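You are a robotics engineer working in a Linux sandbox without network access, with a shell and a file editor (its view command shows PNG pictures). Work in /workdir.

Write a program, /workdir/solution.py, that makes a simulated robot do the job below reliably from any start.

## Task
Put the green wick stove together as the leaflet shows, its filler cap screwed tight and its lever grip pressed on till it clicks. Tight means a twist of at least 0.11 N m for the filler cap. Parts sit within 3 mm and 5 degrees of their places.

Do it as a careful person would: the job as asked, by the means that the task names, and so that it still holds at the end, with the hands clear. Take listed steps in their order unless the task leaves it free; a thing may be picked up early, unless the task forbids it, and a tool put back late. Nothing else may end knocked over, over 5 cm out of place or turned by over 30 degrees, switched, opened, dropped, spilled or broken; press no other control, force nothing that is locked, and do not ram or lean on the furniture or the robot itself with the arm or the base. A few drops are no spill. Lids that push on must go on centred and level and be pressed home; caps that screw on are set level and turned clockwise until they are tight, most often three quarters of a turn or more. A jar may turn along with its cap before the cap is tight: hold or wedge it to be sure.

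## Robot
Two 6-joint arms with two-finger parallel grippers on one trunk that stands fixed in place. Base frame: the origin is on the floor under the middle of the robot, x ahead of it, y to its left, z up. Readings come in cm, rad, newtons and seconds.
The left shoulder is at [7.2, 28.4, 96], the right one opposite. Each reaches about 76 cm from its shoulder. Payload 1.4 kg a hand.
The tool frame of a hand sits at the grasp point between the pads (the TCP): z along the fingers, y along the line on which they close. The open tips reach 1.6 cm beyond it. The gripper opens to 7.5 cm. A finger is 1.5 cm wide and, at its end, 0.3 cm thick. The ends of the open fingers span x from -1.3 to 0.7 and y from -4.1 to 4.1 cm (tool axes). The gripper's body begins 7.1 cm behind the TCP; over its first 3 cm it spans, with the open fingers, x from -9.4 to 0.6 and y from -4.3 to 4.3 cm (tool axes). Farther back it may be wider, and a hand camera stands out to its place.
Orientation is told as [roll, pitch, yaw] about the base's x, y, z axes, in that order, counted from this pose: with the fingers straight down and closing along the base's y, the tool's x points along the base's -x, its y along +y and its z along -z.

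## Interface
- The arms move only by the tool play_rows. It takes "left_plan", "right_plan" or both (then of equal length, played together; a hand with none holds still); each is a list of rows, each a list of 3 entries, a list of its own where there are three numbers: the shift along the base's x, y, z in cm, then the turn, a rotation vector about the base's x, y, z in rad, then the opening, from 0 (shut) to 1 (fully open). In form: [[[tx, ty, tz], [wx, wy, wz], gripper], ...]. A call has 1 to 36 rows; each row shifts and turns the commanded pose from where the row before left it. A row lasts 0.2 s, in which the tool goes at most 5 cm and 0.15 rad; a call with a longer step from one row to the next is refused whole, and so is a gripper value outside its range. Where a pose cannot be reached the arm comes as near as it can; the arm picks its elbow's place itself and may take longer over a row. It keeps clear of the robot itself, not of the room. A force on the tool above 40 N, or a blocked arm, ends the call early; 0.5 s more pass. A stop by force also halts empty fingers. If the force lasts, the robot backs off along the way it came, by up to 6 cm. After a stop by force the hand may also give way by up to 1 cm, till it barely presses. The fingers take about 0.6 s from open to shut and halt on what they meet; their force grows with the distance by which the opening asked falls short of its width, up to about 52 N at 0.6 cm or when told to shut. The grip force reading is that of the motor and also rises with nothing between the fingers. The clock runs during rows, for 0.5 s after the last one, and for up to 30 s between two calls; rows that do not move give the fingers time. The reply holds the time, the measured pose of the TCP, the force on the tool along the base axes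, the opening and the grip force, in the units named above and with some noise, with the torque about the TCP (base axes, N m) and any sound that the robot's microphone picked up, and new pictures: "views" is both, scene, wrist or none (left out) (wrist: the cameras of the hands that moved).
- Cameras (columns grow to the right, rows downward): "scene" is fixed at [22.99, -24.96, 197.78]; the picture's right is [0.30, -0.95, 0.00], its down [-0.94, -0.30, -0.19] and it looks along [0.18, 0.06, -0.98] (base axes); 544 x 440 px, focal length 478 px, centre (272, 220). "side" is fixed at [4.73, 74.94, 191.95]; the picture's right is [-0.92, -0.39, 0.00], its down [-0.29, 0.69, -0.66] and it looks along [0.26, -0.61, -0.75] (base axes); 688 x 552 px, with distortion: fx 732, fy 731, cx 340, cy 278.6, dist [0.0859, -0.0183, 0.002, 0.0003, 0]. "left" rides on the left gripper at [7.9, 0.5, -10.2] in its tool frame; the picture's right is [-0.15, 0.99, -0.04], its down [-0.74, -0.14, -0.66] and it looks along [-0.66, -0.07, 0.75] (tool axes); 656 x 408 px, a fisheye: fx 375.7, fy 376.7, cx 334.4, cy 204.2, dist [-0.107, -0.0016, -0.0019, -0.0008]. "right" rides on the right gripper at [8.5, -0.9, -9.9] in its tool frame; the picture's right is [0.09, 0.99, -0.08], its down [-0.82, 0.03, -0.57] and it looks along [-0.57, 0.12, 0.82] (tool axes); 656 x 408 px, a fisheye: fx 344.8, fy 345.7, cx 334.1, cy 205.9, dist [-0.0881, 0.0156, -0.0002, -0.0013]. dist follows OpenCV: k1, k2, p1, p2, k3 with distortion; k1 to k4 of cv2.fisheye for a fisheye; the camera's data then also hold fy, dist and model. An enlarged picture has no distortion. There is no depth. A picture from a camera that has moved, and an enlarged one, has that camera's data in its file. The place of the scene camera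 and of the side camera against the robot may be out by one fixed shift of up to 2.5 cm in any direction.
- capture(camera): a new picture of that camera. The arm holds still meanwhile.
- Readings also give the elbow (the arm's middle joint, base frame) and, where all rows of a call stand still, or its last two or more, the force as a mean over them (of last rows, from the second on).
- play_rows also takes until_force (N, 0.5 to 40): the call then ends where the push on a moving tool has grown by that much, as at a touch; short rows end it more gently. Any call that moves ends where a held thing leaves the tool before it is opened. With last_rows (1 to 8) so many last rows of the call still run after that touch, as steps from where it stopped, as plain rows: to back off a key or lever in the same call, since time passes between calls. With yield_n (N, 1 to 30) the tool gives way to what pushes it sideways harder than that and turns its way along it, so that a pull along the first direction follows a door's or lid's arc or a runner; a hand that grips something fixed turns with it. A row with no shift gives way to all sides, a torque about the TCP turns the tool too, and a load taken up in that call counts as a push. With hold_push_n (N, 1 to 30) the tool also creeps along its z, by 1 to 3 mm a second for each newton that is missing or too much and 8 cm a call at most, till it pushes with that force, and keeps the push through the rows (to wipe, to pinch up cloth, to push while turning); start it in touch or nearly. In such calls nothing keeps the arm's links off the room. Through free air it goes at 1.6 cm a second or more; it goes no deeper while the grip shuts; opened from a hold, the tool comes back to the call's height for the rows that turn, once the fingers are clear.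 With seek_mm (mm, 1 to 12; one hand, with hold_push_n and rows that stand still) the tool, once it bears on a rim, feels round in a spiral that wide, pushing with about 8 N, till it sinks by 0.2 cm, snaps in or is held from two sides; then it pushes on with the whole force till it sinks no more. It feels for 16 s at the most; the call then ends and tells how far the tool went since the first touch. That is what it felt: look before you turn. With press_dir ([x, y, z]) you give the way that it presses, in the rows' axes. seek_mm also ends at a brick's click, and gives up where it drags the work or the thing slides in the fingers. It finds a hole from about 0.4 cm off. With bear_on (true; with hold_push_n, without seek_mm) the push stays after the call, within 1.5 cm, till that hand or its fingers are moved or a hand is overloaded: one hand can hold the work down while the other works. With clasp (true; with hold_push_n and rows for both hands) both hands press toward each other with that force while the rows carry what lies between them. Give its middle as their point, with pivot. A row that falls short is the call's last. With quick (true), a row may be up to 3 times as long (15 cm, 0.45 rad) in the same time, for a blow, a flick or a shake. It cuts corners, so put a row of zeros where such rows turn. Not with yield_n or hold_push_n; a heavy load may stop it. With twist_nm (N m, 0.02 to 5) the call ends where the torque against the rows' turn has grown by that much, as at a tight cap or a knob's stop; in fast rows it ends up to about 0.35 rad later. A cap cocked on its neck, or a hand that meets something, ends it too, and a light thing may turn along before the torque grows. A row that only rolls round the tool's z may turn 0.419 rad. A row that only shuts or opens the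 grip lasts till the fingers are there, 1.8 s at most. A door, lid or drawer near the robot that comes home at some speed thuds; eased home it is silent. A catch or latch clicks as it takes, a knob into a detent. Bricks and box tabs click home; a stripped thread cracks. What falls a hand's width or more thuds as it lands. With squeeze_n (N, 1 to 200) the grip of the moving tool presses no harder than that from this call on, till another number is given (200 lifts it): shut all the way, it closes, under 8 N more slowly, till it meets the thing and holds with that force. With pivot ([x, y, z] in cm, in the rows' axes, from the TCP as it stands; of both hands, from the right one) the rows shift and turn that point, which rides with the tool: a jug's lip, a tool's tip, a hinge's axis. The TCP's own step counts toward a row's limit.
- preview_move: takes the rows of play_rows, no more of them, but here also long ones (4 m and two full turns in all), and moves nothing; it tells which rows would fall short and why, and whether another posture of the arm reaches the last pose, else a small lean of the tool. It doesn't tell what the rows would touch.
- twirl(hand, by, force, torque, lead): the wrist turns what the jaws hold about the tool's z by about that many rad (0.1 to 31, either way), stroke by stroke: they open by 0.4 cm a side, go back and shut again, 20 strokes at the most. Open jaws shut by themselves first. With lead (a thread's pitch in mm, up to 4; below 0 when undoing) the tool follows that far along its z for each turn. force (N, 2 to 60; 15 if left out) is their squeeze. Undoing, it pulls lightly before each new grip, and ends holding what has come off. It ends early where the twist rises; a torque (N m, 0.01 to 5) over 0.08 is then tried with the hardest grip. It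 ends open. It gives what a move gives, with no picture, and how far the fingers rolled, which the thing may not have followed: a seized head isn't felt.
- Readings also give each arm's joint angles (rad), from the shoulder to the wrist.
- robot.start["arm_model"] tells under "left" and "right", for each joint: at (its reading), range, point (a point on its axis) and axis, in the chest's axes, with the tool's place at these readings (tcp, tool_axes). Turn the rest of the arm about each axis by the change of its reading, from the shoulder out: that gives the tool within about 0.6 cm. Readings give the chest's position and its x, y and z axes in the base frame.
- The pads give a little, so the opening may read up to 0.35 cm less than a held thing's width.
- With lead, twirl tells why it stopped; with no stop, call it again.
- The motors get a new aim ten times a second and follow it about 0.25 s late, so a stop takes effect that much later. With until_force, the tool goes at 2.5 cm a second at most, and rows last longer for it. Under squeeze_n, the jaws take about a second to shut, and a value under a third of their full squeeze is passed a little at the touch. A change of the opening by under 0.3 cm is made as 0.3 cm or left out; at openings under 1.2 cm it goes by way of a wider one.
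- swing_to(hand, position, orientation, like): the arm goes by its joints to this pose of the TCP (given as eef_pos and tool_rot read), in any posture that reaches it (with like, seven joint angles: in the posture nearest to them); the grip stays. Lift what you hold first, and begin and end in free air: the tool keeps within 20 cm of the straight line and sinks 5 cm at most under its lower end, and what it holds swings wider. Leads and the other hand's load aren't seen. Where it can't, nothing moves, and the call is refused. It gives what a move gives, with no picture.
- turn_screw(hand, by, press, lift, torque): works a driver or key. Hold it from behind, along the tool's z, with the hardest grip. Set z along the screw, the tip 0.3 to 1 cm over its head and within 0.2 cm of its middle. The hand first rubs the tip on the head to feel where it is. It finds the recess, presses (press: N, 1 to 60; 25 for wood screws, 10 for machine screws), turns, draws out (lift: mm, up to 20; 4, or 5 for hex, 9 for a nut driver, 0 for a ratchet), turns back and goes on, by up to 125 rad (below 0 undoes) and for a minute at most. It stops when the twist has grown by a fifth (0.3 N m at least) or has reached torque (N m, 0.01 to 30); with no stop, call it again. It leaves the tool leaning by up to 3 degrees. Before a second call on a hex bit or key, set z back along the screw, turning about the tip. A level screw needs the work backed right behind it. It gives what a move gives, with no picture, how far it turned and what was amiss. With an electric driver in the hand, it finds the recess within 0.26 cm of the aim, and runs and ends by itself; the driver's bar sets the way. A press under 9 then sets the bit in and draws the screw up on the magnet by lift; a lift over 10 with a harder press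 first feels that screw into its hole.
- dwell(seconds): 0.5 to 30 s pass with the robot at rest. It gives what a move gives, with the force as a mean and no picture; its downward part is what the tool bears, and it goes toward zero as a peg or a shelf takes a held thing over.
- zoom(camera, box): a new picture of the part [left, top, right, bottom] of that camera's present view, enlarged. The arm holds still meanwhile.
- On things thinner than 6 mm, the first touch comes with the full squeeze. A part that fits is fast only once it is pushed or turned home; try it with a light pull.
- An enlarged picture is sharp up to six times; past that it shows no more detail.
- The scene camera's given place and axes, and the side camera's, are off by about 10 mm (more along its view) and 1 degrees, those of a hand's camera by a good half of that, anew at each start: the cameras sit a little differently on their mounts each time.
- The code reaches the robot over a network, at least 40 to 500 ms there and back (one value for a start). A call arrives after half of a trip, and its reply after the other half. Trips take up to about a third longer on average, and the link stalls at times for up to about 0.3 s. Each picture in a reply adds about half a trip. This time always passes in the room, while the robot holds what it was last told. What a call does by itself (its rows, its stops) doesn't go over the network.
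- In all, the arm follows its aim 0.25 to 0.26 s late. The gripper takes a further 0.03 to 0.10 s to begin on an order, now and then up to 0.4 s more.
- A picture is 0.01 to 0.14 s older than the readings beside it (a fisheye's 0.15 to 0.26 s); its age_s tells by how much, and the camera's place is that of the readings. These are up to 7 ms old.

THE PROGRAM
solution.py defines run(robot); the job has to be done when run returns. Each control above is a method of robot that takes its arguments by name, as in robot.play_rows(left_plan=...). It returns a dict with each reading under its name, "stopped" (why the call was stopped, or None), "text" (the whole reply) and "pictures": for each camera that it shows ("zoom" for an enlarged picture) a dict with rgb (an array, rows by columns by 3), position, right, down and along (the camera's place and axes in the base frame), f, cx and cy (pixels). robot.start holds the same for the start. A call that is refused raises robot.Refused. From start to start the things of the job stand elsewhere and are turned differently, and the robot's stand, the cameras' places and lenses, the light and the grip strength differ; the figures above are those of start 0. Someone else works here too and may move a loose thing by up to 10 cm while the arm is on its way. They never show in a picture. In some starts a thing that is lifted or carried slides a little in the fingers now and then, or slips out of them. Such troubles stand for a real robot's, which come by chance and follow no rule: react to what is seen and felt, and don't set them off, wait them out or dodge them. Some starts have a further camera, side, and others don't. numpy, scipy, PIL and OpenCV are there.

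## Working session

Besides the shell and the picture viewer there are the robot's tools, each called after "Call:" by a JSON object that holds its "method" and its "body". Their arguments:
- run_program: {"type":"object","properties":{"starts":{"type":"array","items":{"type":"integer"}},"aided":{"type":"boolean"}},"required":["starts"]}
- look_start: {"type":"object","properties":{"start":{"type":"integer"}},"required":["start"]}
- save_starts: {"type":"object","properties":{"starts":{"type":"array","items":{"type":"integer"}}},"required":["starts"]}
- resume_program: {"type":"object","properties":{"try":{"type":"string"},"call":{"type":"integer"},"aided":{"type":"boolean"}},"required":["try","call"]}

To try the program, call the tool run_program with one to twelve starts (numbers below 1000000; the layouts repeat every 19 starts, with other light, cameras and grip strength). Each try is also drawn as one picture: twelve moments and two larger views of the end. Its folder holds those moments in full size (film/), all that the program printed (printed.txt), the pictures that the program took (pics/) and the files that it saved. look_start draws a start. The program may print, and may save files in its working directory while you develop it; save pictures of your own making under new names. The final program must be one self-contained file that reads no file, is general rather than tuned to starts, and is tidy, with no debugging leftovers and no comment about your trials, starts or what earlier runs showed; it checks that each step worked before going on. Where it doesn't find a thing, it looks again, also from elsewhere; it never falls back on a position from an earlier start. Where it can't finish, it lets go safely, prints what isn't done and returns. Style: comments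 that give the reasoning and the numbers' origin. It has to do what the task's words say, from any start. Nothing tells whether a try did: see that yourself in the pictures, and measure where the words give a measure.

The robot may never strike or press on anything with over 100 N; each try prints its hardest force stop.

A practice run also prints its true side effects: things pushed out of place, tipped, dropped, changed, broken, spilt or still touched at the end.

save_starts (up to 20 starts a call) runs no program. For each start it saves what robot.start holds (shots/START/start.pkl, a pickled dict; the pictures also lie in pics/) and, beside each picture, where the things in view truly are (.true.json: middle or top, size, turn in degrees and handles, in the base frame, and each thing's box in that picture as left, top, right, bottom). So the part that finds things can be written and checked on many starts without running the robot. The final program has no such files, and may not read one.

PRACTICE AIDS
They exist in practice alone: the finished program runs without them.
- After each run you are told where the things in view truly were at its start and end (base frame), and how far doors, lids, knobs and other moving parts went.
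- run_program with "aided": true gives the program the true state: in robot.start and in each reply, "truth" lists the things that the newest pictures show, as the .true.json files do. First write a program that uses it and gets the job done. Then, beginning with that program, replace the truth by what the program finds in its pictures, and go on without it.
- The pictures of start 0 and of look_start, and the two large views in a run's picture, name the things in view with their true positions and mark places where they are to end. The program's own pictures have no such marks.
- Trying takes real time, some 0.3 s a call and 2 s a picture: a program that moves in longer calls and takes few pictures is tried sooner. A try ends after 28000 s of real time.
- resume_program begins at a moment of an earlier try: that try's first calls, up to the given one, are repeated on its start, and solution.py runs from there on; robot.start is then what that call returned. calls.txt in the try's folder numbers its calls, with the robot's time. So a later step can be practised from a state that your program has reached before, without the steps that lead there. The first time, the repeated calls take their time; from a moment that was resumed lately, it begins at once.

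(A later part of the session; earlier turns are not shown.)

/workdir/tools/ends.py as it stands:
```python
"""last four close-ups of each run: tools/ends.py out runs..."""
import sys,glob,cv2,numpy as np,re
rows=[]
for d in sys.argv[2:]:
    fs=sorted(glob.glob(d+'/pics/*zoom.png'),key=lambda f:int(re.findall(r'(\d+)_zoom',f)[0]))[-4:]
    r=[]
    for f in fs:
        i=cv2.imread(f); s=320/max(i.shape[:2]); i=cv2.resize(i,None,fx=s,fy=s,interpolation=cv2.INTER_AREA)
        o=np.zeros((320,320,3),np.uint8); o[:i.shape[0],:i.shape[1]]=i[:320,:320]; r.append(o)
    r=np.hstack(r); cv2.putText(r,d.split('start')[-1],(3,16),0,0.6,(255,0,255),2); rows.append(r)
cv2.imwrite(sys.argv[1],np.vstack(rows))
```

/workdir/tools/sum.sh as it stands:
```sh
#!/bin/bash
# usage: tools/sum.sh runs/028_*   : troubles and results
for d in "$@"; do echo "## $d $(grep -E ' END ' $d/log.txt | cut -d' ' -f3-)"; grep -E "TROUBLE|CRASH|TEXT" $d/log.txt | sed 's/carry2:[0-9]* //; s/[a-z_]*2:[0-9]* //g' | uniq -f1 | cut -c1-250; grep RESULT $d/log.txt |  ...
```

View /tmp/e1.png

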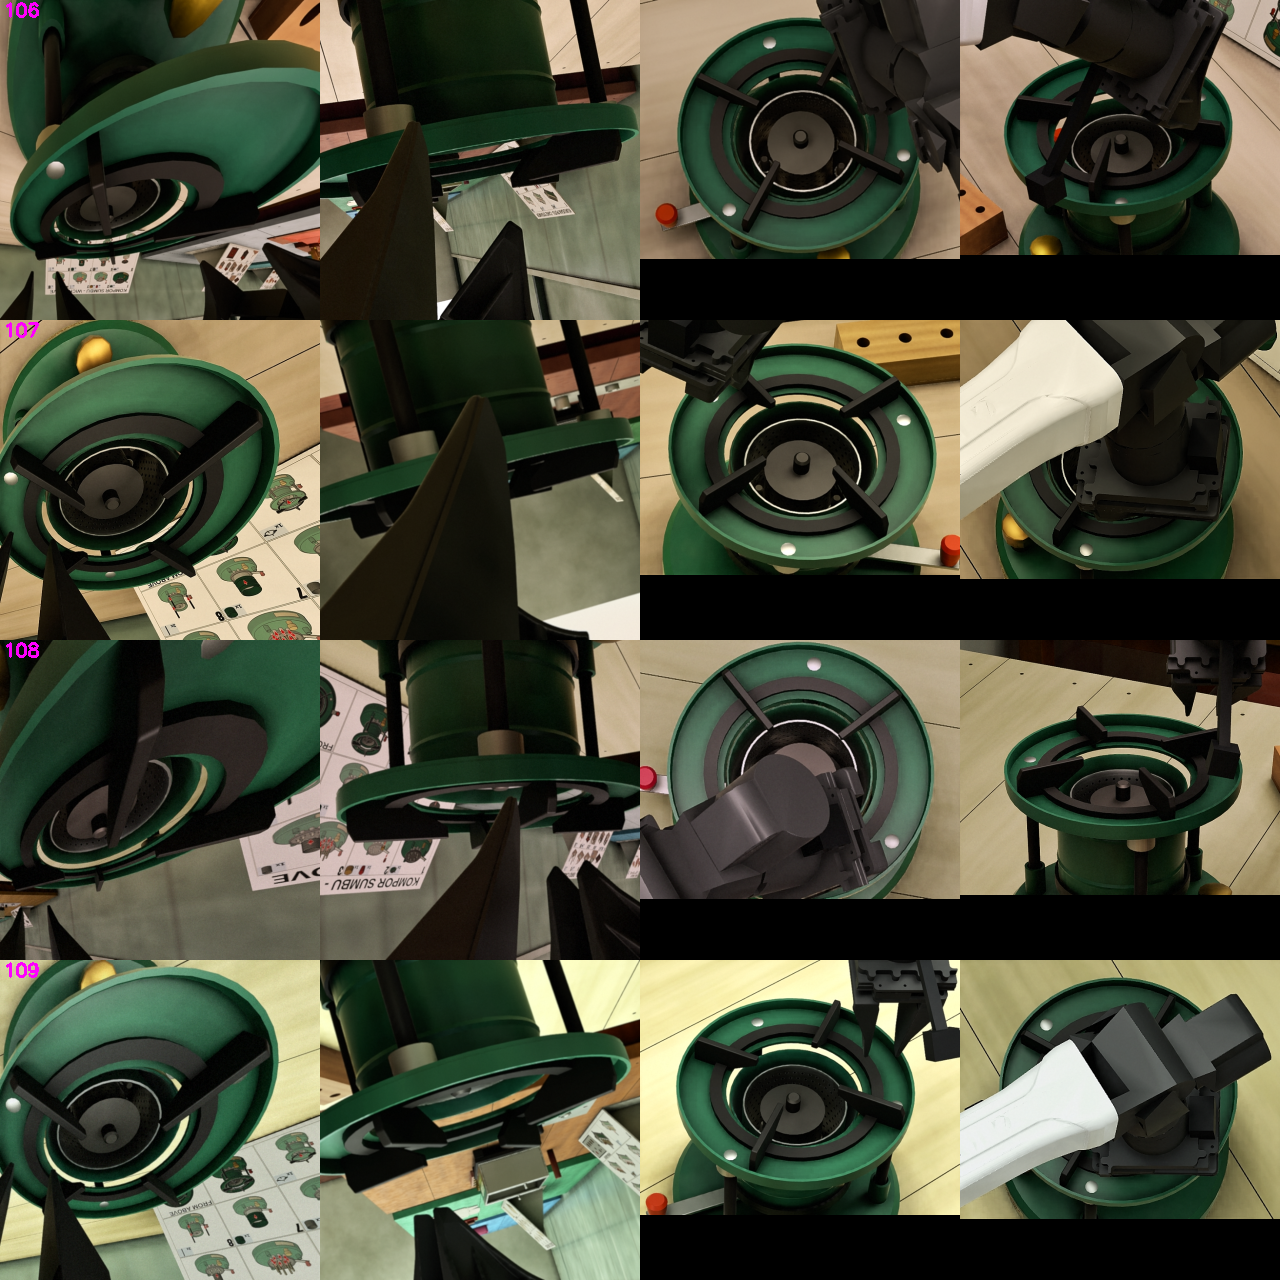

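View /tmp/e2.png

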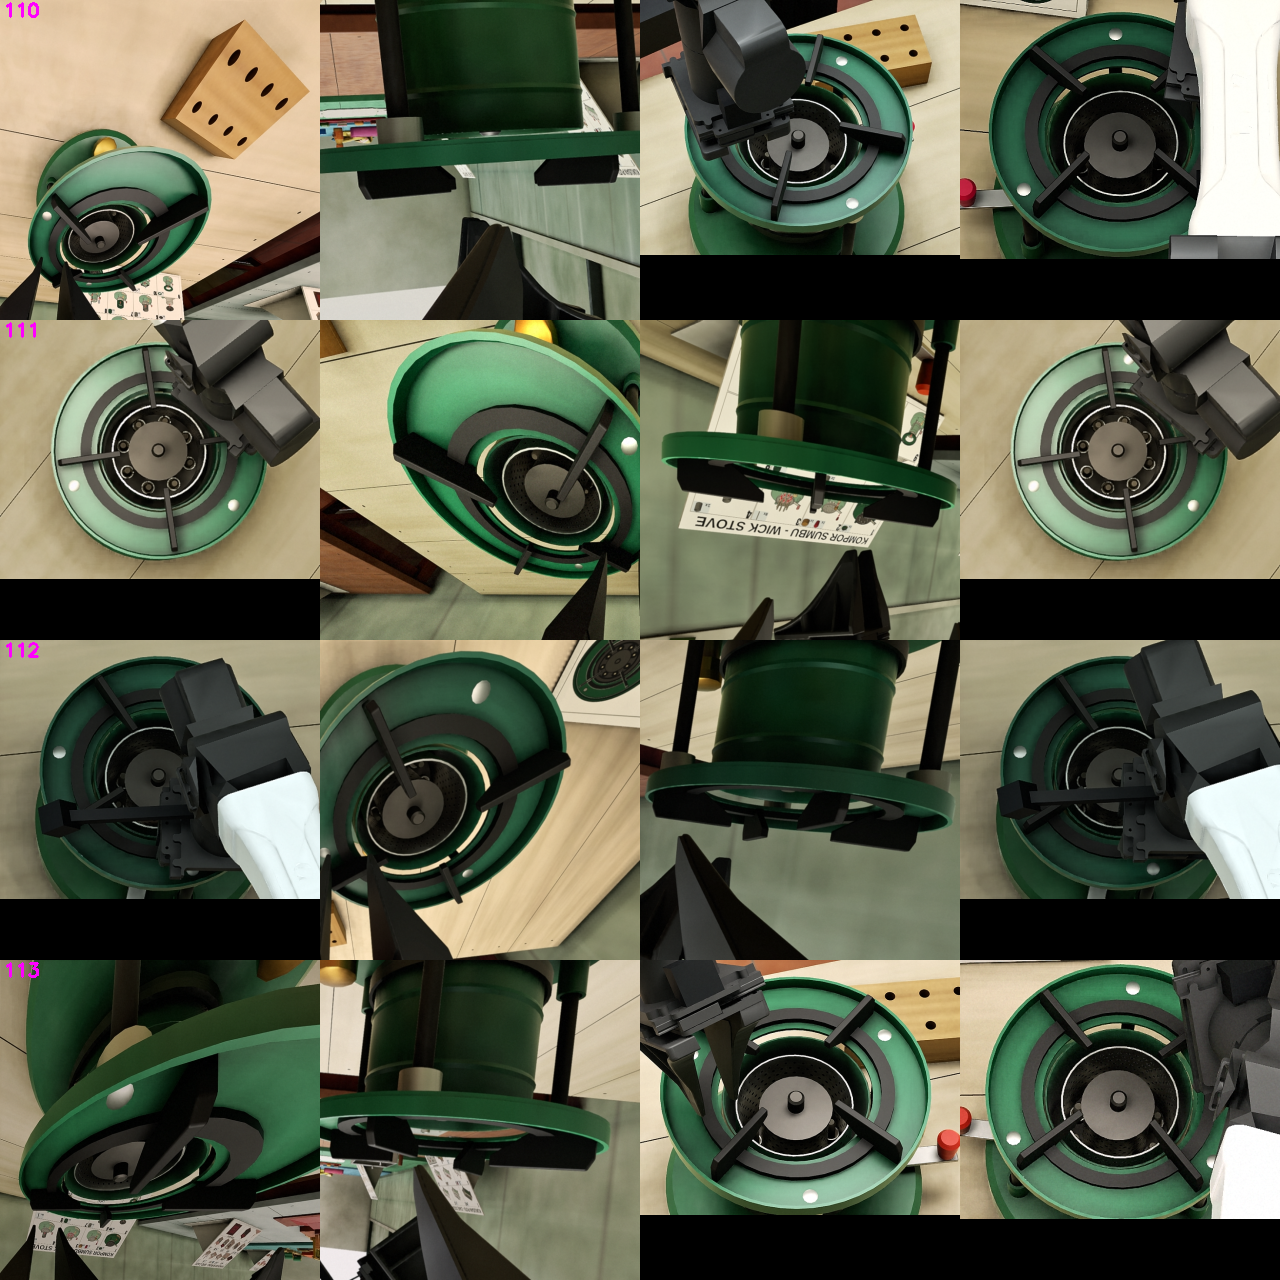

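View /tmp/e3.png

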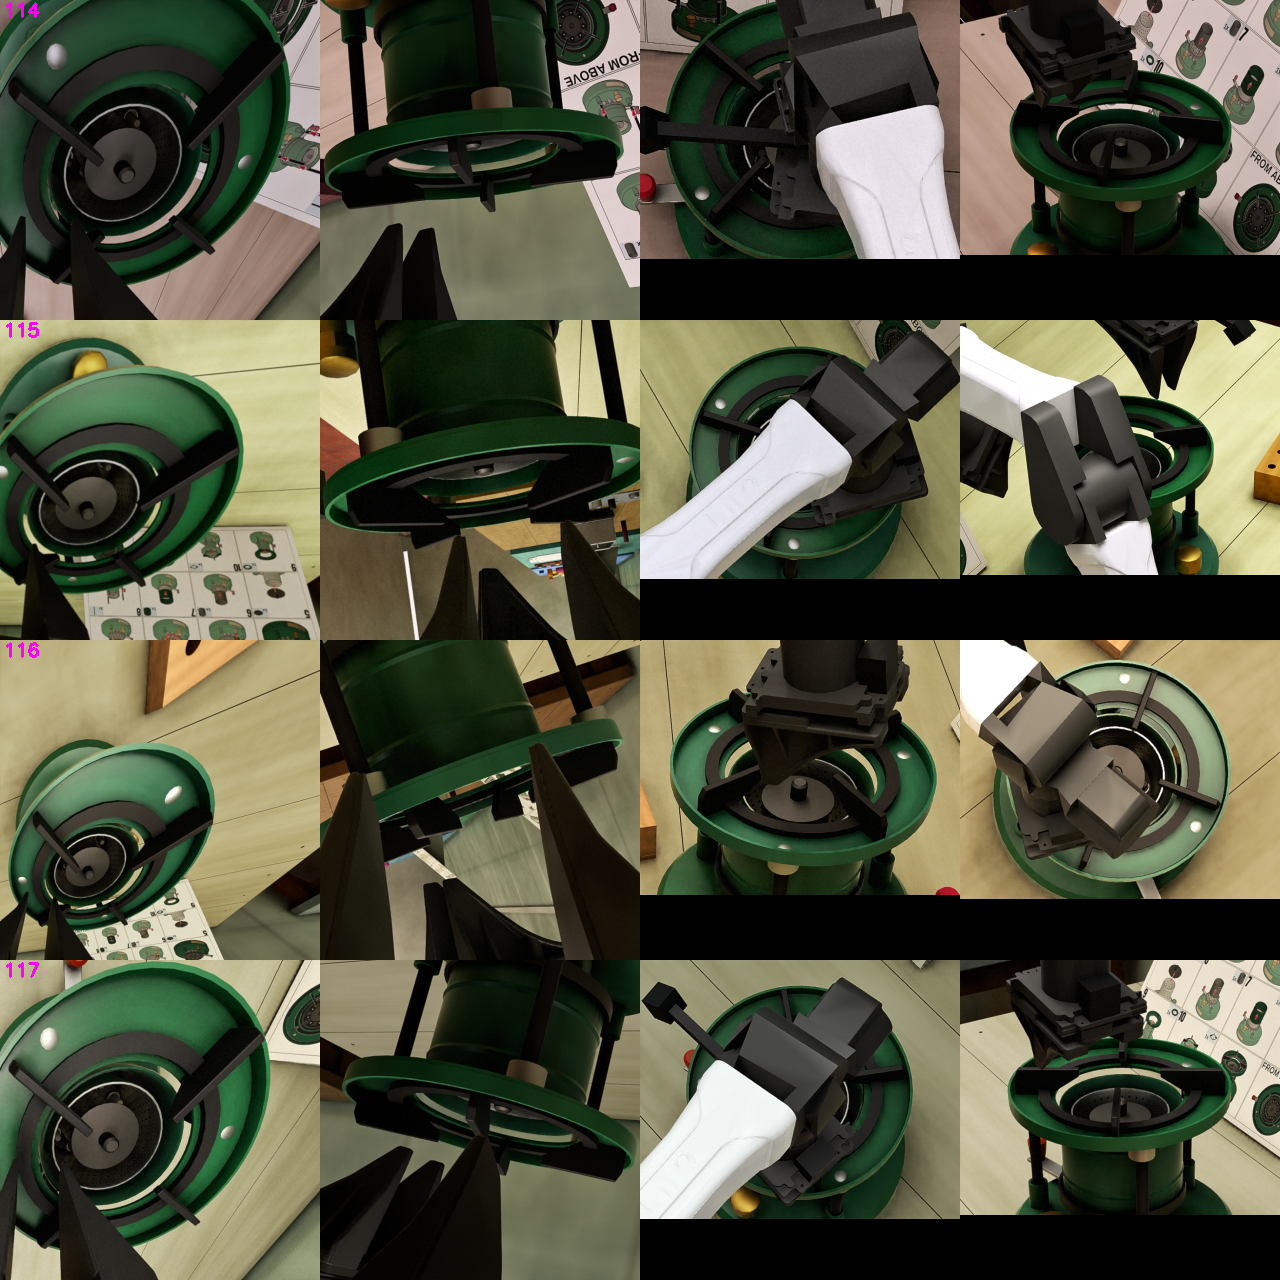

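```bash
cd /workdir && cat > tools/racks.py <<'E'
"""early and last film frame side by side, cropped round what changed"""
import sys,glob,cv2,numpy as np
T=[]
for d in sys.argv[2:]:
    fs=sorted(glob.glob(d+'/film/*.png'))
    r=[]
    for f in (fs[1],fs[-1]):
        i=cv2.imread(f)[20:380,110:530]; r.append(cv2.resize(i,(350,300),interpolation=cv2.INTER_AREA))
    r=np.hstack(r); cv2.putText(r,d.split('start')[-1],(3,16),0,0.6,(255,0,255),2); T.append(r)
if len(T)%2: T.append(0*T[0])
cv2.imwrite(sys.argv[1],np.vstack([np.hstack(T[k:k+2]) for k in range(0,len(T),2)]))
E
python tools/racks.py /tmp/r1.png runs/043_start10{6,7,8,9} runs/043_start11{0,1}; python tools/racks.py /tmp/r2.png runs/043_start11{2,3,4,5,6,7}
```

```text
(no output)
```

View /tmp/r1.png

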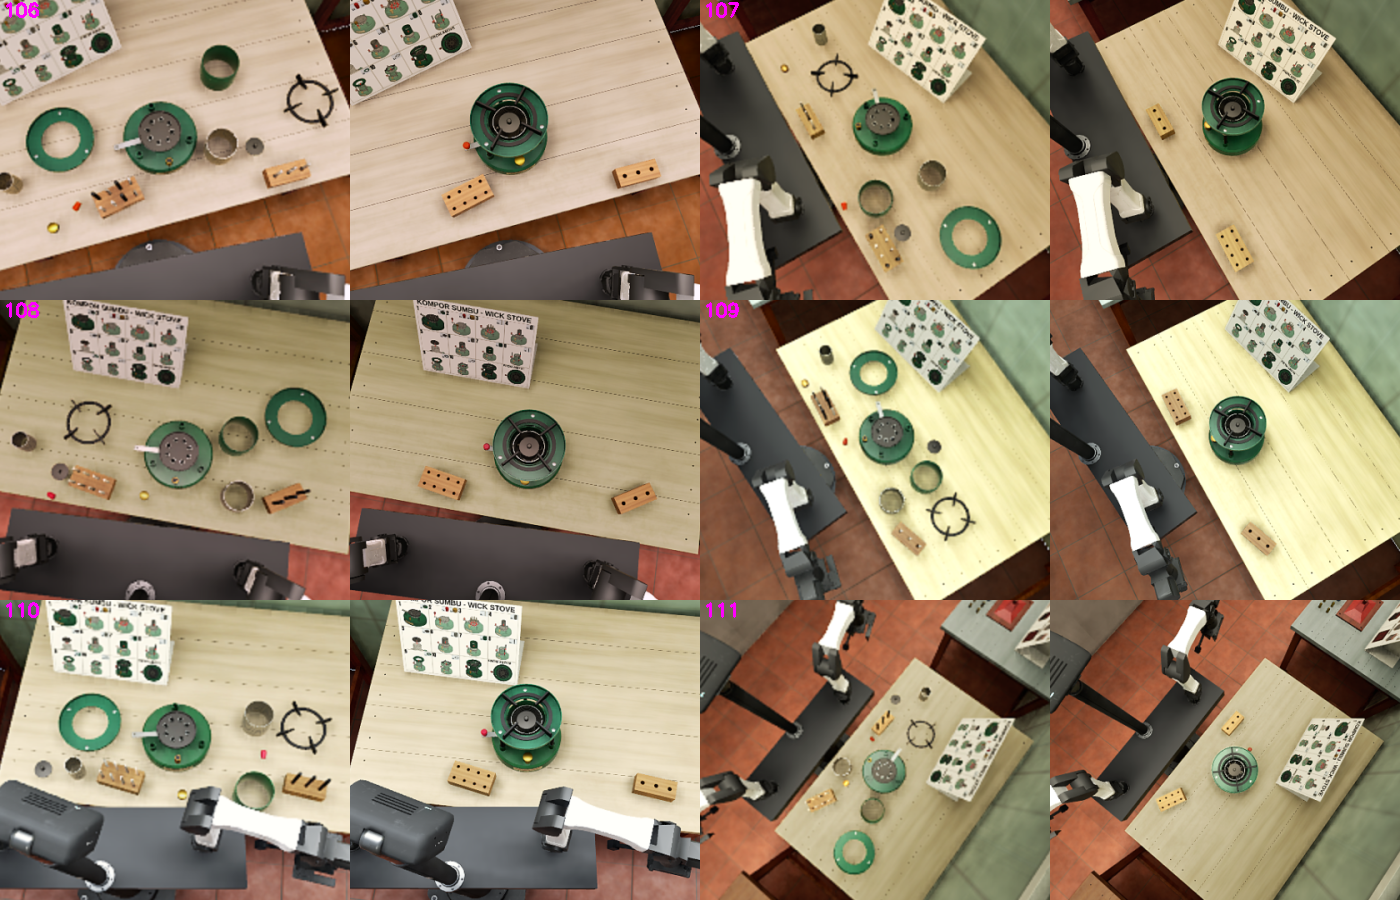

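View /tmp/r2.png

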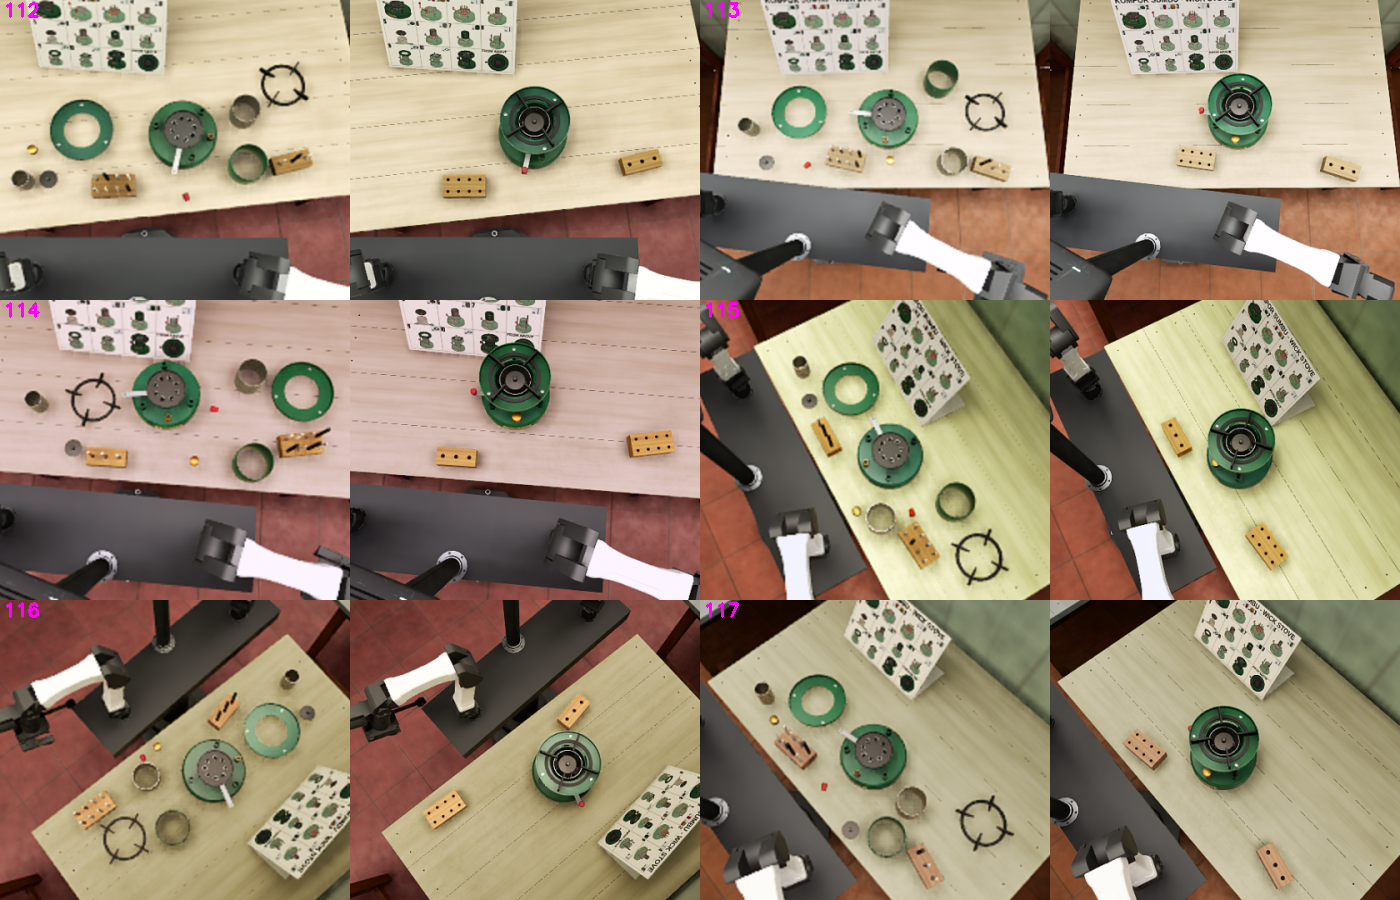

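```bash
cd /workdir; tools/sum.sh runs/042_start53 runs/042_start54 runs/042_start41; sed -n 130,302p src/l_plan.py
```

```text
## runs/042_start53 sim 1670.7 real 2299 cpu 702
105 TROUBLE dropped on purpose @ carry:25 run:361 approach:298 gaps [7.5, 5.67]
138 TROUBLE it can't be seen how the narrow sleeve sits in the hand @ carry:25 run:362 fit:345 check:284 gaps [7.5, 5.67]
197 TEXT play_rows None heard: thud
198 TROUBLE dropped on purpose @ carry:25 run:361 approach:298 gaps [7.5, 0.0]
330 TROUBLE the jaws missed the wide sleeve @ carry:24 pick:156 take_hold:48 gaps [7.5, 0.0]
498 TEXT play_rows None right hand out of reach, approached as far as the arm can: row 15 (row 15: the arm would meet the other arm; short by 0.6 cm and 0.017 rad)
524 TEXT play_rows None left hand out of reach, approached as far as the arm can: row 15 (row 15: the arm would meet the other arm; short by 0.9 cm and 0.035 rad)
544 TEXT play_rows None right hand out of reach, approached as far as the arm can: row 10 (row 10: the arm would meet the other arm; short by 0.8 cm and 0.035 rad)
570 TROUBLE the wide sleeve is nowhere to be seen @  gaps [7.5, 0.99]
592 TROUBLE no hand can get the wide sleeve to a place @ make_room:178 gaps [7.5, 0.99]
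717 TROUBLE the wide sleeve is nowhere to be seen @  gaps [7.5, 0.99]
739 TROUBLE no hand can get the wide sleeve to a place @ make_room:178 gaps [7.5, 0.99]
na0.33 sp0.29 
## runs/042_start54 sim 909.7 real 1257 cpu 298
96 TROUBLE the narrow sleeve isn't where it was @ carry:24 pick:150 lose:102 gaps [7.5, 7.5]
143 TROUBLE dropped on purpose @ carry:25 run:361 approach:298 gaps [5.65, 7.5]
202 TEXT play_rows None heard: thud
203 TROUBLE dropped on purpose @ carry:25 run:361 approach:298 gaps [0.0, 7.5]
258 TROUBLE it can't be seen how the spreader sits in the hand @ carry:25 run:361 approach:299 check:284 gaps [1.24, 7.5]
316 TROUBLE dropped on purpose @ carry:25 run:361 approach:298 gaps [0.0, 7.5]
341 TROUBLE no hand can get the wide sleeve to a place @ make_room:178 gaps [1.0, 7.5]
na0.37 sp0.24 
## runs/042_start41 sim 967.5 real 1230 cpu 351
104 TROUBLE dropped on purpose @ carry:25 run:392 approach:298 gaps [0.0, 7.5]
185 TEXT play_rows None left hand out of reach, approached as far as the arm can: row 9 (row 9: the arm would meet the other arm; short by 0.4 cm and 0.017 rad)
208 TROUBLE the grip is nowhere to be seen @  gaps [1.0, 7.5]

    def heading(self, index):
        """The best of the headings that count as one in `serves`."""
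        same = np.arange(index[3], len(YAWS), self.serves.shape[-1])
        return same[self.each[index[:3]][same].argmax()]

    def grasp(self, index):
        return self.grasps[index[1], index[2], self.heading(index)]


class Move:
    """Carrying a part from one place to another; `worth` says how good each grasp is there."""

    def __init__(self, world, source, target, worth, discount=1.0):
        both = np.minimum(source.serves, worth) * (1 + 0.05 * (source.serves + worth))
        # After a mishap, don't insist on the very same grasp.
        both *= 1 - 0.1 * min(world.mishaps, 4) * world.random.random(both.shape)
        self.index = np.unravel_index(both.argmax(), both.shape)
        self.value, self.arm = discount * both[self.index], world.arms[self.index[0]]
        self.part, self.source, self.target = source.part, source, target
        self.catch, self.way = None, []  # if the part is to rake something: that, and where along


def present_place(world, part):
    return Place(world, part, part.frame.parent, part.frame.local)


def postures(world, part):
    """Its present place. Of a rod that lies, the other end may be the top as well, and a short
    part that lies swivels into jaws that are somewhat askew."""
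    yield present_place(world, part)
    if part.frame.parent is world.table and abs(part.T[2, 2]) < 0.5:
        turns = [np.pi] if part.name in RODS else [0.35, -0.35] * (part.name in FASTENED)
        for turn in turns:
            local = inv(world.table.T) @ upright(part.middle, turn) @ shifted(part.T, -part.middle)
            yield Place(world, part, world.table, local, share=np.cos(turn) ** 4)


def on_table(world, spots):
    """The table surely reaches as far as the things that stood on it."""
    return np.max(spots[..., :2] @ world.top[:, :2].T + world.top[:, 2], -1) < -3


def elbow_room(world, spots, *without):
    """How far spots on the table are from the other things."""
    column = spots[..., None, :] + np.multiply.outer([1, 4, 7, 10], UP)
    free = clearance(world.things(*without), column, 0.0, without[0].radius + 6)
    for thing in set(world.named("ring", "stand", *SLEEVES)) - set(without):
        free[norm(spots - thing.T[:3, 3]) < thing.bore] = 0
    return free


def free_spots(world, part, count):
    """Roomy spots on the table, well apart from each other."""
    spots = np.insert(lattice(*WORK_AREA, 1.5), 2, world.level, 1)
    free = (elbow_room(world, spots, part) - part.radius) * on_table(world, spots)
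    spots, free, chosen = spots[free > 1], free[free > 1], []
    apart = 30 - 0.5 * norm(spots[:, :2] - [35, 0])  # first where both arms reach well
    for _ in range(min(count, len(spots))):
        chosen.append(spots[np.argmax(np.minimum(apart, 14) + free - 0.15 * spots[:, 0])])
        apart = np.minimum(apart if len(chosen) > 1 else np.inf, norm(spots - chosen[-1]))
    return chosen


def stopovers(world, part):
    """Places at which a part can be let go and taken anew. Rods stand only in a rack."""
    for base, local in vacancies(world, part):
        if base is not world.tank and (part.name, base.name) != ("post", "long rack"):
            yield Place(world, part, base.frame, local)
    ways = [np.eye(4)] * (part.name not in RODS)
    ways += [lying(part)] * int(part.name in ROLLERS and part.T[2, 2] < 0.7)
    for place, rest in itertools.product(free_spots(world, part, 12), ways):
        count = 1 + 3 * (part.name in SYMMETRY) if rest[2, 2] > 0.9 else 12
        for yaw in np.arange(count) * 2 * np.pi / SYMMETRY.get(part.name, 1) / count:
            yield Place(world, part, world.table, inv(world.table.T) @ upright(place, yaw) @ rest)


def detour(world, sources, targets):
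    """The first of up to four moves that bring a part to a target by way of stopovers."""
    stops, moves = list(stopovers(world, sources[0].part)), []
    worth = np.max([target.serves for target in targets], 0)
    for discount in (0.6, 0.4, 0.27) if stops else ():
        worths = [np.minimum(stop.serves, np.minimum(stop.serves, worth).max()) for stop in stops]
        moves += [Move(world, source, *pair, discount)
                  for pair in zip(stops, worths) for source in sources]
        worth = np.max(worths, 0)
    return moves


def clearing(world, source):
    """Moves that set a loose part aside which keeps the hands from the source."""
    part = source.part
    for other in world.on(world.table):
        near = norm(other.middle - part.middle) < other.radius + part.radius + 12
        if other is part or other.name not in PINCHES or not near:
            continue
        world.parts.remove(other)
        freed = present_place(world, part).serves.max()
        world.parts.append(other)
        if freed > source.serves.max() + 0.3:
            start = present_place(world, other)
            yield from (Move(world, start, stop, stop.serves, 0.25 * freed)
                        for stop in stopovers(world, other)
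                        if norm(stop.T[:3, 3] - part.middle) > other.radius + 15)


def raking(world, part, sleeve):
    """Moves that put a sleeve over a small part which no hand gets at, and drag it to the open."""
    source, slack = present_place(world, sleeve), sleeve.bore - part.radius - 0.7
    for start in part.middle * [1, 1, 0] + circle(slack, 12, world.level) if slack > 0 else ():
        ways = start + polar(np.arange(0, 31, 2.5)[:, None], YAWS)
        ends = ways - polar(sleeve.bore - 1, YAWS)  # the part trails at the sleeve's wall
        reach = np.min([norm(ends - arm.linkage.foot[:3, 3]) for arm in world.arms], 0)
        merit = np.minimum(elbow_room(world, ends, sleeve, part), 5) + np.minimum(100 - reach, 35)
        passable = (elbow_room(world, ways, sleeve, part) > sleeve.bore + 0.8) & (reach <= reach[0])
        merit *= np.minimum.accumulate(passable) * on_table(world, ends)
        steps, way = divmod(merit.argmax(), len(YAWS))
        if steps > 2:
            places = [Place(world, sleeve, world.table, inv(world.table.T) @ pose(spot))
                      for spot in ways[:steps + 1, way]]
            worth = np.min([place.serves for place in places], 0)
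            move = Move(world, source, places[0], worth, 0.1 * (merit.max() / 40) ** 4)
            move.catch, move.way = part, places[1:]
            yield move


def meetings(world, giver, target):
    """Ways of handing a part on toward a target: their merit, the pose over the table at which
    this hand holds it out, best low down and top up, and the other hand's grasp from its top."""
    part, taker = giver.held, world.other(giver)
    held, (options, usable, _) = part.frame.local, grasps(part)
    worth = np.tile(target.serves[world.arms.index(taker)], SYMMETRY[part.name])
    handy = np.abs(TILTS[:, None] - 30 * DEG) < 10 * DEG  # these serve at most stopovers
    worth = (usable * np.clip(worth, 0.2 * handy, 0.5))[:2]  # the two pinches of the band
    options, worth = options[:2][worth > 0], worth[worth > 0]
    offers = giver.as_read(world.random.uniform(*giver.linkage.limits.T, (100000, 6)))
    places, tops = apply(offers, held[:3, 3]), offers[:, :3] @ held[:, 2]
    toward = np.sum(tops * unit(taker.linkage.foot[:3, 3] + 30 * UP - places), 1)
    fine = (giver.leeway(offers) > 0.25) & on_table(world, places) & (toward > 0.4)
    for offer, top in zip(offers[fine][:400], tops[fine]):
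        tools = shifted(offer @ held @ options, np.multiply.outer([0, 5, 10], top)[:, None])
        merit = worth * np.minimum(taker.leeway(tools).min(0) / 0.15 - 1, 1)
        good = world.random.permutation(np.flatnonzero(merit > 0))[:40]
        if len(good) and room(world, giver, giver.joints(offer), 5) > 4:
            things = [*world.things(part), bulk(giver, giver.joints(offer))]
            merit = merit[good] * room(world, taker, taker.joints(tools[:, good]), 3, things).min(0)
            merit *= (2 + top[2]) / (offer[2, 3] - world.level + 10)
            yield merit.max(), offer, options[good[merit.argmax()]]


def best_move(moves):
    possible = [move for move in moves if move.value > 0]
    return max(possible, key=lambda move: move.value, default=None)


def next_move(world, parts, seat):
    """The best way to get one of these like parts to the seat, or nearer to it; if any."""
    # A socket far behind the shield may only be reached by letting the post fall the last cm.
    targets = [Place(world, parts[0], world.tank.frame, seat, drop, 1 - 0.6 * drop)
               for drop in ((0.0, 1.0) if parts[0].name == "post" else (0.0,))]
    sources, moves = [], []
    for source in itertools.chain.from_iterable(postures(world, part) for part in parts):
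        sources.append(source)
        moves += [Move(world, source, target, target.serves) for target in targets]
        if max(move.value for move in moves) > 0.95:
            break
    source = max(sources, key=lambda source: source.serves.max())
    if max(move.value for move in moves) < GOOD and not source.is_fast:
        moves += detour(world, [each for each in sources if each.part is source.part], targets)
        moves += clearing(world, source) if source.serves.max() < GOOD else []
    if max(move.value for move in moves) < 0.05 and source.base is world.table:
        for sleeve in world.named(*SLEEVES):
            moves += raking(world, source.part, sleeve) if sleeve.seat is None else []
    return best_move(moves)
```

```bash
cd /workdir && cat src/i_hunt.py; cat dev/trials.py
```

```text
from h_world import *

# ---------------------------------------------------------------------------
# Finding things whose place isn't known
# ---------------------------------------------------------------------------

WORK_AREA = np.array([(14.0, -84.0), (80.0, 78.0)])  # what the two arms can reach of a table
VIVID = {"cap": BRASS, "grip": RED}
ON_TABLE = spread([0.7, 0.7, 0.01], [0.001, 0.001, 0.1])
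PROPPED = spread([0.7, 0.7, 1.5], [0.15, 0.15, 0.1])  # fallen partly on a rack or the like


def lying(part):
    """The pose of a round part on its side, over the point that it lies on."""
    shape, taper = SHAPES[part.name], 7 * DEG * (part.name == "grip")
    T = pose(axes=about(1, np.pi / 2 - taper)) @ pose(-shape.middle * part.scale)
    return shifted(T, -UP * apply(T, shape.extent * part.scale)[:, 2].min())


def faces(part):
    """The poses of a part right way up and, if it can rest so, upside down."""
    overturned = pose(2 * SHAPES[part.name].middle * part.scale * UP, about(1, np.pi))
    return [np.eye(4)] + [overturned] * (part.name in HOOPS)


def headings(name, rest):
    """Yaws so close together that no edge moves by more than 1.2 cm from one to the next."""
    standing = abs(rest[2, 2]) > 0.9
    if standing and name not in SYMMETRY:
        return [0.0]
    if name == "leaflet":  # it faces its reader
        return np.arange(-0.35, 0.36, 0.05)
    period = 2 * np.pi / (SYMMETRY[name] if standing else 1 if name in ("grip", "cap") else 2)
    count = int(period * max(SHAPES[name].radius, 2.5) / 1.2) + 1
    return np.arange(count) * period / count


def rests(part):
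    """The ways in which a part may rest on the table, the usual one first."""
    ways = faces(part) + [lying(part)] * (part.name in ROLLERS)
    return ways[::-1] if part.name == "grip" else ways


def guises(part, riders):
    """The shapes to look for: the part with what stands on it. A rack whose rods aren't known yet
    has mostly wicks or mostly posts; the tint of the wicks here lets a few posts pass."""
    loads = [[dict(body, at=apply(rider.frame.local, [*body["at"], 0])[:2] / part.scale,
                   profile=body["profile"] + [0, rider.frame.local[2, 3] / part.scale])
              for rider in riders for body in rider.shape.bodies[:1]]]
    if part.name in RACK_HOLES and not part.known:
        loads = [[lathe([(r, 4.5), (r, top), (0, top)], tint, at, blind=(0,))
                  for at in RACK_HOLES[part.name]]
                 for r, top, tint in ((0.48, 11.5, 1.18 * np.array(OAK)), (0.59, 15.0, BLACK))]
    return [Shape(*part.shape.bodies, *load) for load in loads]


def lattice(low, high, gap):
    return np.stack(np.meshgrid(*map(np.arange, low, high, [gap, gap])), -1).reshape(-1, 2)


def around(place, reach):
    return place[:2] + np.array([[-reach], [reach]])


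def hue(tones):
    return tones - np.mean(tones, -1, keepdims=True)


class Hunt:
    """The search of one view for a part that rests on the table somewhere in an area."""

    def __init__(self, world, view, part, area):
        self.world, self.view, self.part, self.area = world, view, part, area
        view.T, self.others = world.cameras[view.name].T, world.scenery(part)
        places = self.open_places(area, 3.0, 0.0)
        self.wood = np.median(self.tones(places), 0) if len(places) else tone(WOOD)

    def tones(self, places):
        return tone(self.view.colours(self.view.project(places)[None], 1.4)[0])

    def vivid(self, tones):
        """Which tones have more of the part's own strong colour than shading could give wood."""
        own = hue(tone(VIVID[self.part.name]) - tone(WOOD))
        return hue(tones - self.wood) @ own > 0.35 * own @ own

    def open_places(self, area, gap, height):
        """Places so high over the table that are in the picture and not behind a known thing."""
        places = np.insert(lattice(*area, gap), 2, self.world.level + height, 1)
        places, eye = places[self.view.inside(self.view.project(places))], self.view.T[:3, 3]
        return places[cast(self.others, eye, places - eye)[0] > 1]

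    def candidates(self, part, rest, yaws, area, keep):
        """The poses whose edges suit the picture best; `rest` is how the part lies."""
        view, found = self.view, []
        tiles = np.ceil((area[1] - area[0]) / 24).astype(int)
        size = (area[1] - area[0]) / tiles
        middle = part.placed(rest).middle
        for tile in np.ndindex(*tiles):
            corners = area[0] + size * (np.array(tile) + [[0], [1]])
            places = self.open_places(corners, 0.55, middle[2])
            if part.name in VIVID and len(places):
                places = places[self.vivid(self.tones(places))]
            for yaw in yaws if len(places) else ():
                T = upright(places.mean(0) - UP * middle[2], yaw) @ pose(-middle * [1, 1, 0]) @ rest
                outline = Outline(view, part.placed(T), [], 0.35 * view.detail(T[:3, 3]), most=100)
                if len(outline) < 12:
                    continue
                poses = shifted(T, places - places.mean(0))
                poses = poses[np.argsort(-outline.scores(poses, 17))[:200]]
                scores = outline.scores(poses, 100)
                for _ in range(3):
                    best = poses[scores.argmax()]
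                    found.append((scores.max(), best))
                    scores = scores * (norm(poses[:, :3, 3] - best[:3, 3]) > 1.5)
        chosen = []
        for _, T in sorted(found, key=lambda item: -item[0]):
            rivals = sum(norm(T[:3, 3] - other[:3, 3]) < 2.5 for other in chosen)
            if len(chosen) < keep and rivals < min(len(yaws), 4):
                chosen.append(T)
        return chosen

    def merit(self, fit):
        """How sure a find is: the support of its edges, less what speaks against it."""
        view, thing = self.view, fit.thing
        corners, border = view.project(thing.at(thing.shape.extent)), 2 * view.detail(thing.middle)
        low, high = corners.min(0) - border, corners.max(0) + border
        pixels = lattice(low, high, np.max(high - low) / 50)
        pixels = pixels[view.inside(pixels)]
        (depth, tint), (behind, _) = (cast(things, view.T[:3, 3], view.rays(pixels))
                                      for things in ([thing], self.others))
        own, bare = depth < behind, np.isinf(np.minimum(depth, behind))
        if own.sum() < 5 or bare.sum() < 5:
            return 0.0
        tones = tone(view.colours(pixels[None], 1.0)[0])
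        ground = np.percentile(tones[bare], 65, 0)
        expected = np.median(tone(tint[own]), 0) - tone(WOOD)
        off = np.median(tones[own], 0) - ground - expected
        clashes = clearance(self.others, thing.at(thing.shape.skin(1.0))[:, None], 0.0, 1) < 0.1
        # The allowances are twice the scatter of true finds; strong colours scatter more.
        against = [norm(hue(off)) - 0.15 - 0.5 * norm(hue(expected)),
                   (abs(off.mean()) - 0.4 - 0.3 * abs(expected.mean())) / 2,
                   norm(hue(ground - self.wood)) - 0.1, np.mean(self.wood - ground) - 0.4,
                   0.45 - fit.outline.share, 0.15 * clashes.any() + clashes.mean()]
        if thing.name in VIVID:  # its colour has to end at its edges
            against.append(3 * np.mean(self.vivid(tones[bare])) - 0.15)
        return fit.support - np.sum(np.maximum(against, 0))

    def finds(self, rests, within=None):
        """Merits and poses, the best first. A second search doesn't insist that it lies flat."""
        world, part, finds = self.world, self.part, [(0.0, self.part.T)]
        lean = part.searches > 1 and part.name in SEAT_DEPTH
        for rest in rests:
            areas, yaws = [self.area if within is None else within], headings(part.name, rest)
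            if part.name == "tank":  # nearly round: first its place, then its turn
                drum = Thing("drum", Shape(*part.shape.bodies[:2]), rest, part.scale)
                areas = [around(T[:3, 3], 3) for T in self.candidates(drum, rest, [0], *areas, 4)]
            for T in (T for area in areas for T in self.candidates(part, rest, yaws, area, 12)):
                part.frame.put(world.table, T, ON_TABLE)
                fit = world.match(self.view, part, lean * PROPPED)
                if fit and fit.count:
                    step = fit.step[:6] * [1, 1, lean, lean, lean, 1]
                    finds.append((self.merit(fit), nudge(T, step)))
        return sorted(finds, key=lambda find: -find[0])
"""Dev-only provocations, run after the survey."""
from harness import *
import n_job as M, m_handle
from n_job import *
def overturn(w,*names):
    todo=list(names); adv=M.advance
    def adv2(w,name):
        if name in todo: todo.remove(name); flip(w,name)
        adv(w,name)
    M.advance=adv2
def flip(w,name):
    """lay it upside down (by a reversed hand-over) and forget it"""
    import inspect as I,l_plan
    N=dict(vars(m_handle))
    exec(I.getsource(l_plan.meetings).replace('np.abs(TILTS[:, None] - 30 * DEG)','np.abs(TILTS[:, None] + 150 * DEG)').replace('np.clip(worth, 0.2 * handy, 0.5)','1.*handy').replace('offers[:, :3] @ held[:, 2]','-offers[:, :3] @ held[:, 2]'),N)
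    exec(I.getsource(m_handle.hand_over).replace('distance * UP','-distance * UP').replace('biting(taker, part, grasp, -0.05)','grasp').replace('2.8, part.T','2.8, -part.T'),N)
    p=w.named(name)[0]
    for k in range(3):
        try: N['hand_over'](w,p,seats(name,w.scale)[0]); break
        except Trouble: M.get_clear(w)
    src=present_place(w,p)
    stops=[Place(w,p,w.table,inv(w.table.T)@upright(s,y)@faces(p)[1]) for s in free_spots(w,p,20) for y in(0,.4,.8,1.2)]
    m=best_move(Move(w,src,s,s.serves) for s in stops)
    if not m: return log('NO SPOT')
    M.carry(w,m)
    log('LAID',p.name,p.T[:3,3],p.T[:3,2]); FORGET(w,p); M.get_clear(w); retrieve(w)
def FORGET(w,p): p.frame.put(w.table,shifted(p.T@faces(p)[1],[3,4,0]),NO_SLACK); w.mislay(p)
def fins(w):
    """only the fin pinch for the stand"""
    import l_plan; pp=l_plan.pinch_poses
    def pp2(n,s):
        t,u,wd=pp(n,s); u=u.copy()
        if n=='stand' and w.mishaps<2: u[:2]=False
        return t,u,wd
    l_plan.pinch_poses=pp2
def drops(w,seed,*names):
    """open the jaws once for each of these names, somewhere on the way"""
    todo=list(names); g=np.random.default_rng(seed); travel=m_handle.travel
    def travel2(world,arm,T,*a):
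        if arm.held and arm.held.name in todo:
            todo.remove(arm.held.name)
            path=np.r_[[arm.q],route(world,arm,arm.joints(T),BERTH)]
            fine=np.concatenate([np.linspace(a,b,20) for a,b in zip(path,path[1:])])
            d=np.r_[0,np.cumsum(norm(np.diff(arm.as_read(fine)[:,:3,3],axis=0)))]
            arm.follow(fine[:np.searchsorted(d,d[-1]*g.uniform(.1,.6))+1],3.)
            log('DROP',arm.held.name,arm.held.middle); arm.opening=4.5; arm.play_rows([],rest=6); arm.set_gap(0)
            raise Trouble('dropped on purpose')
        travel(world,arm,T,*a)
    m_handle.travel=travel2
```

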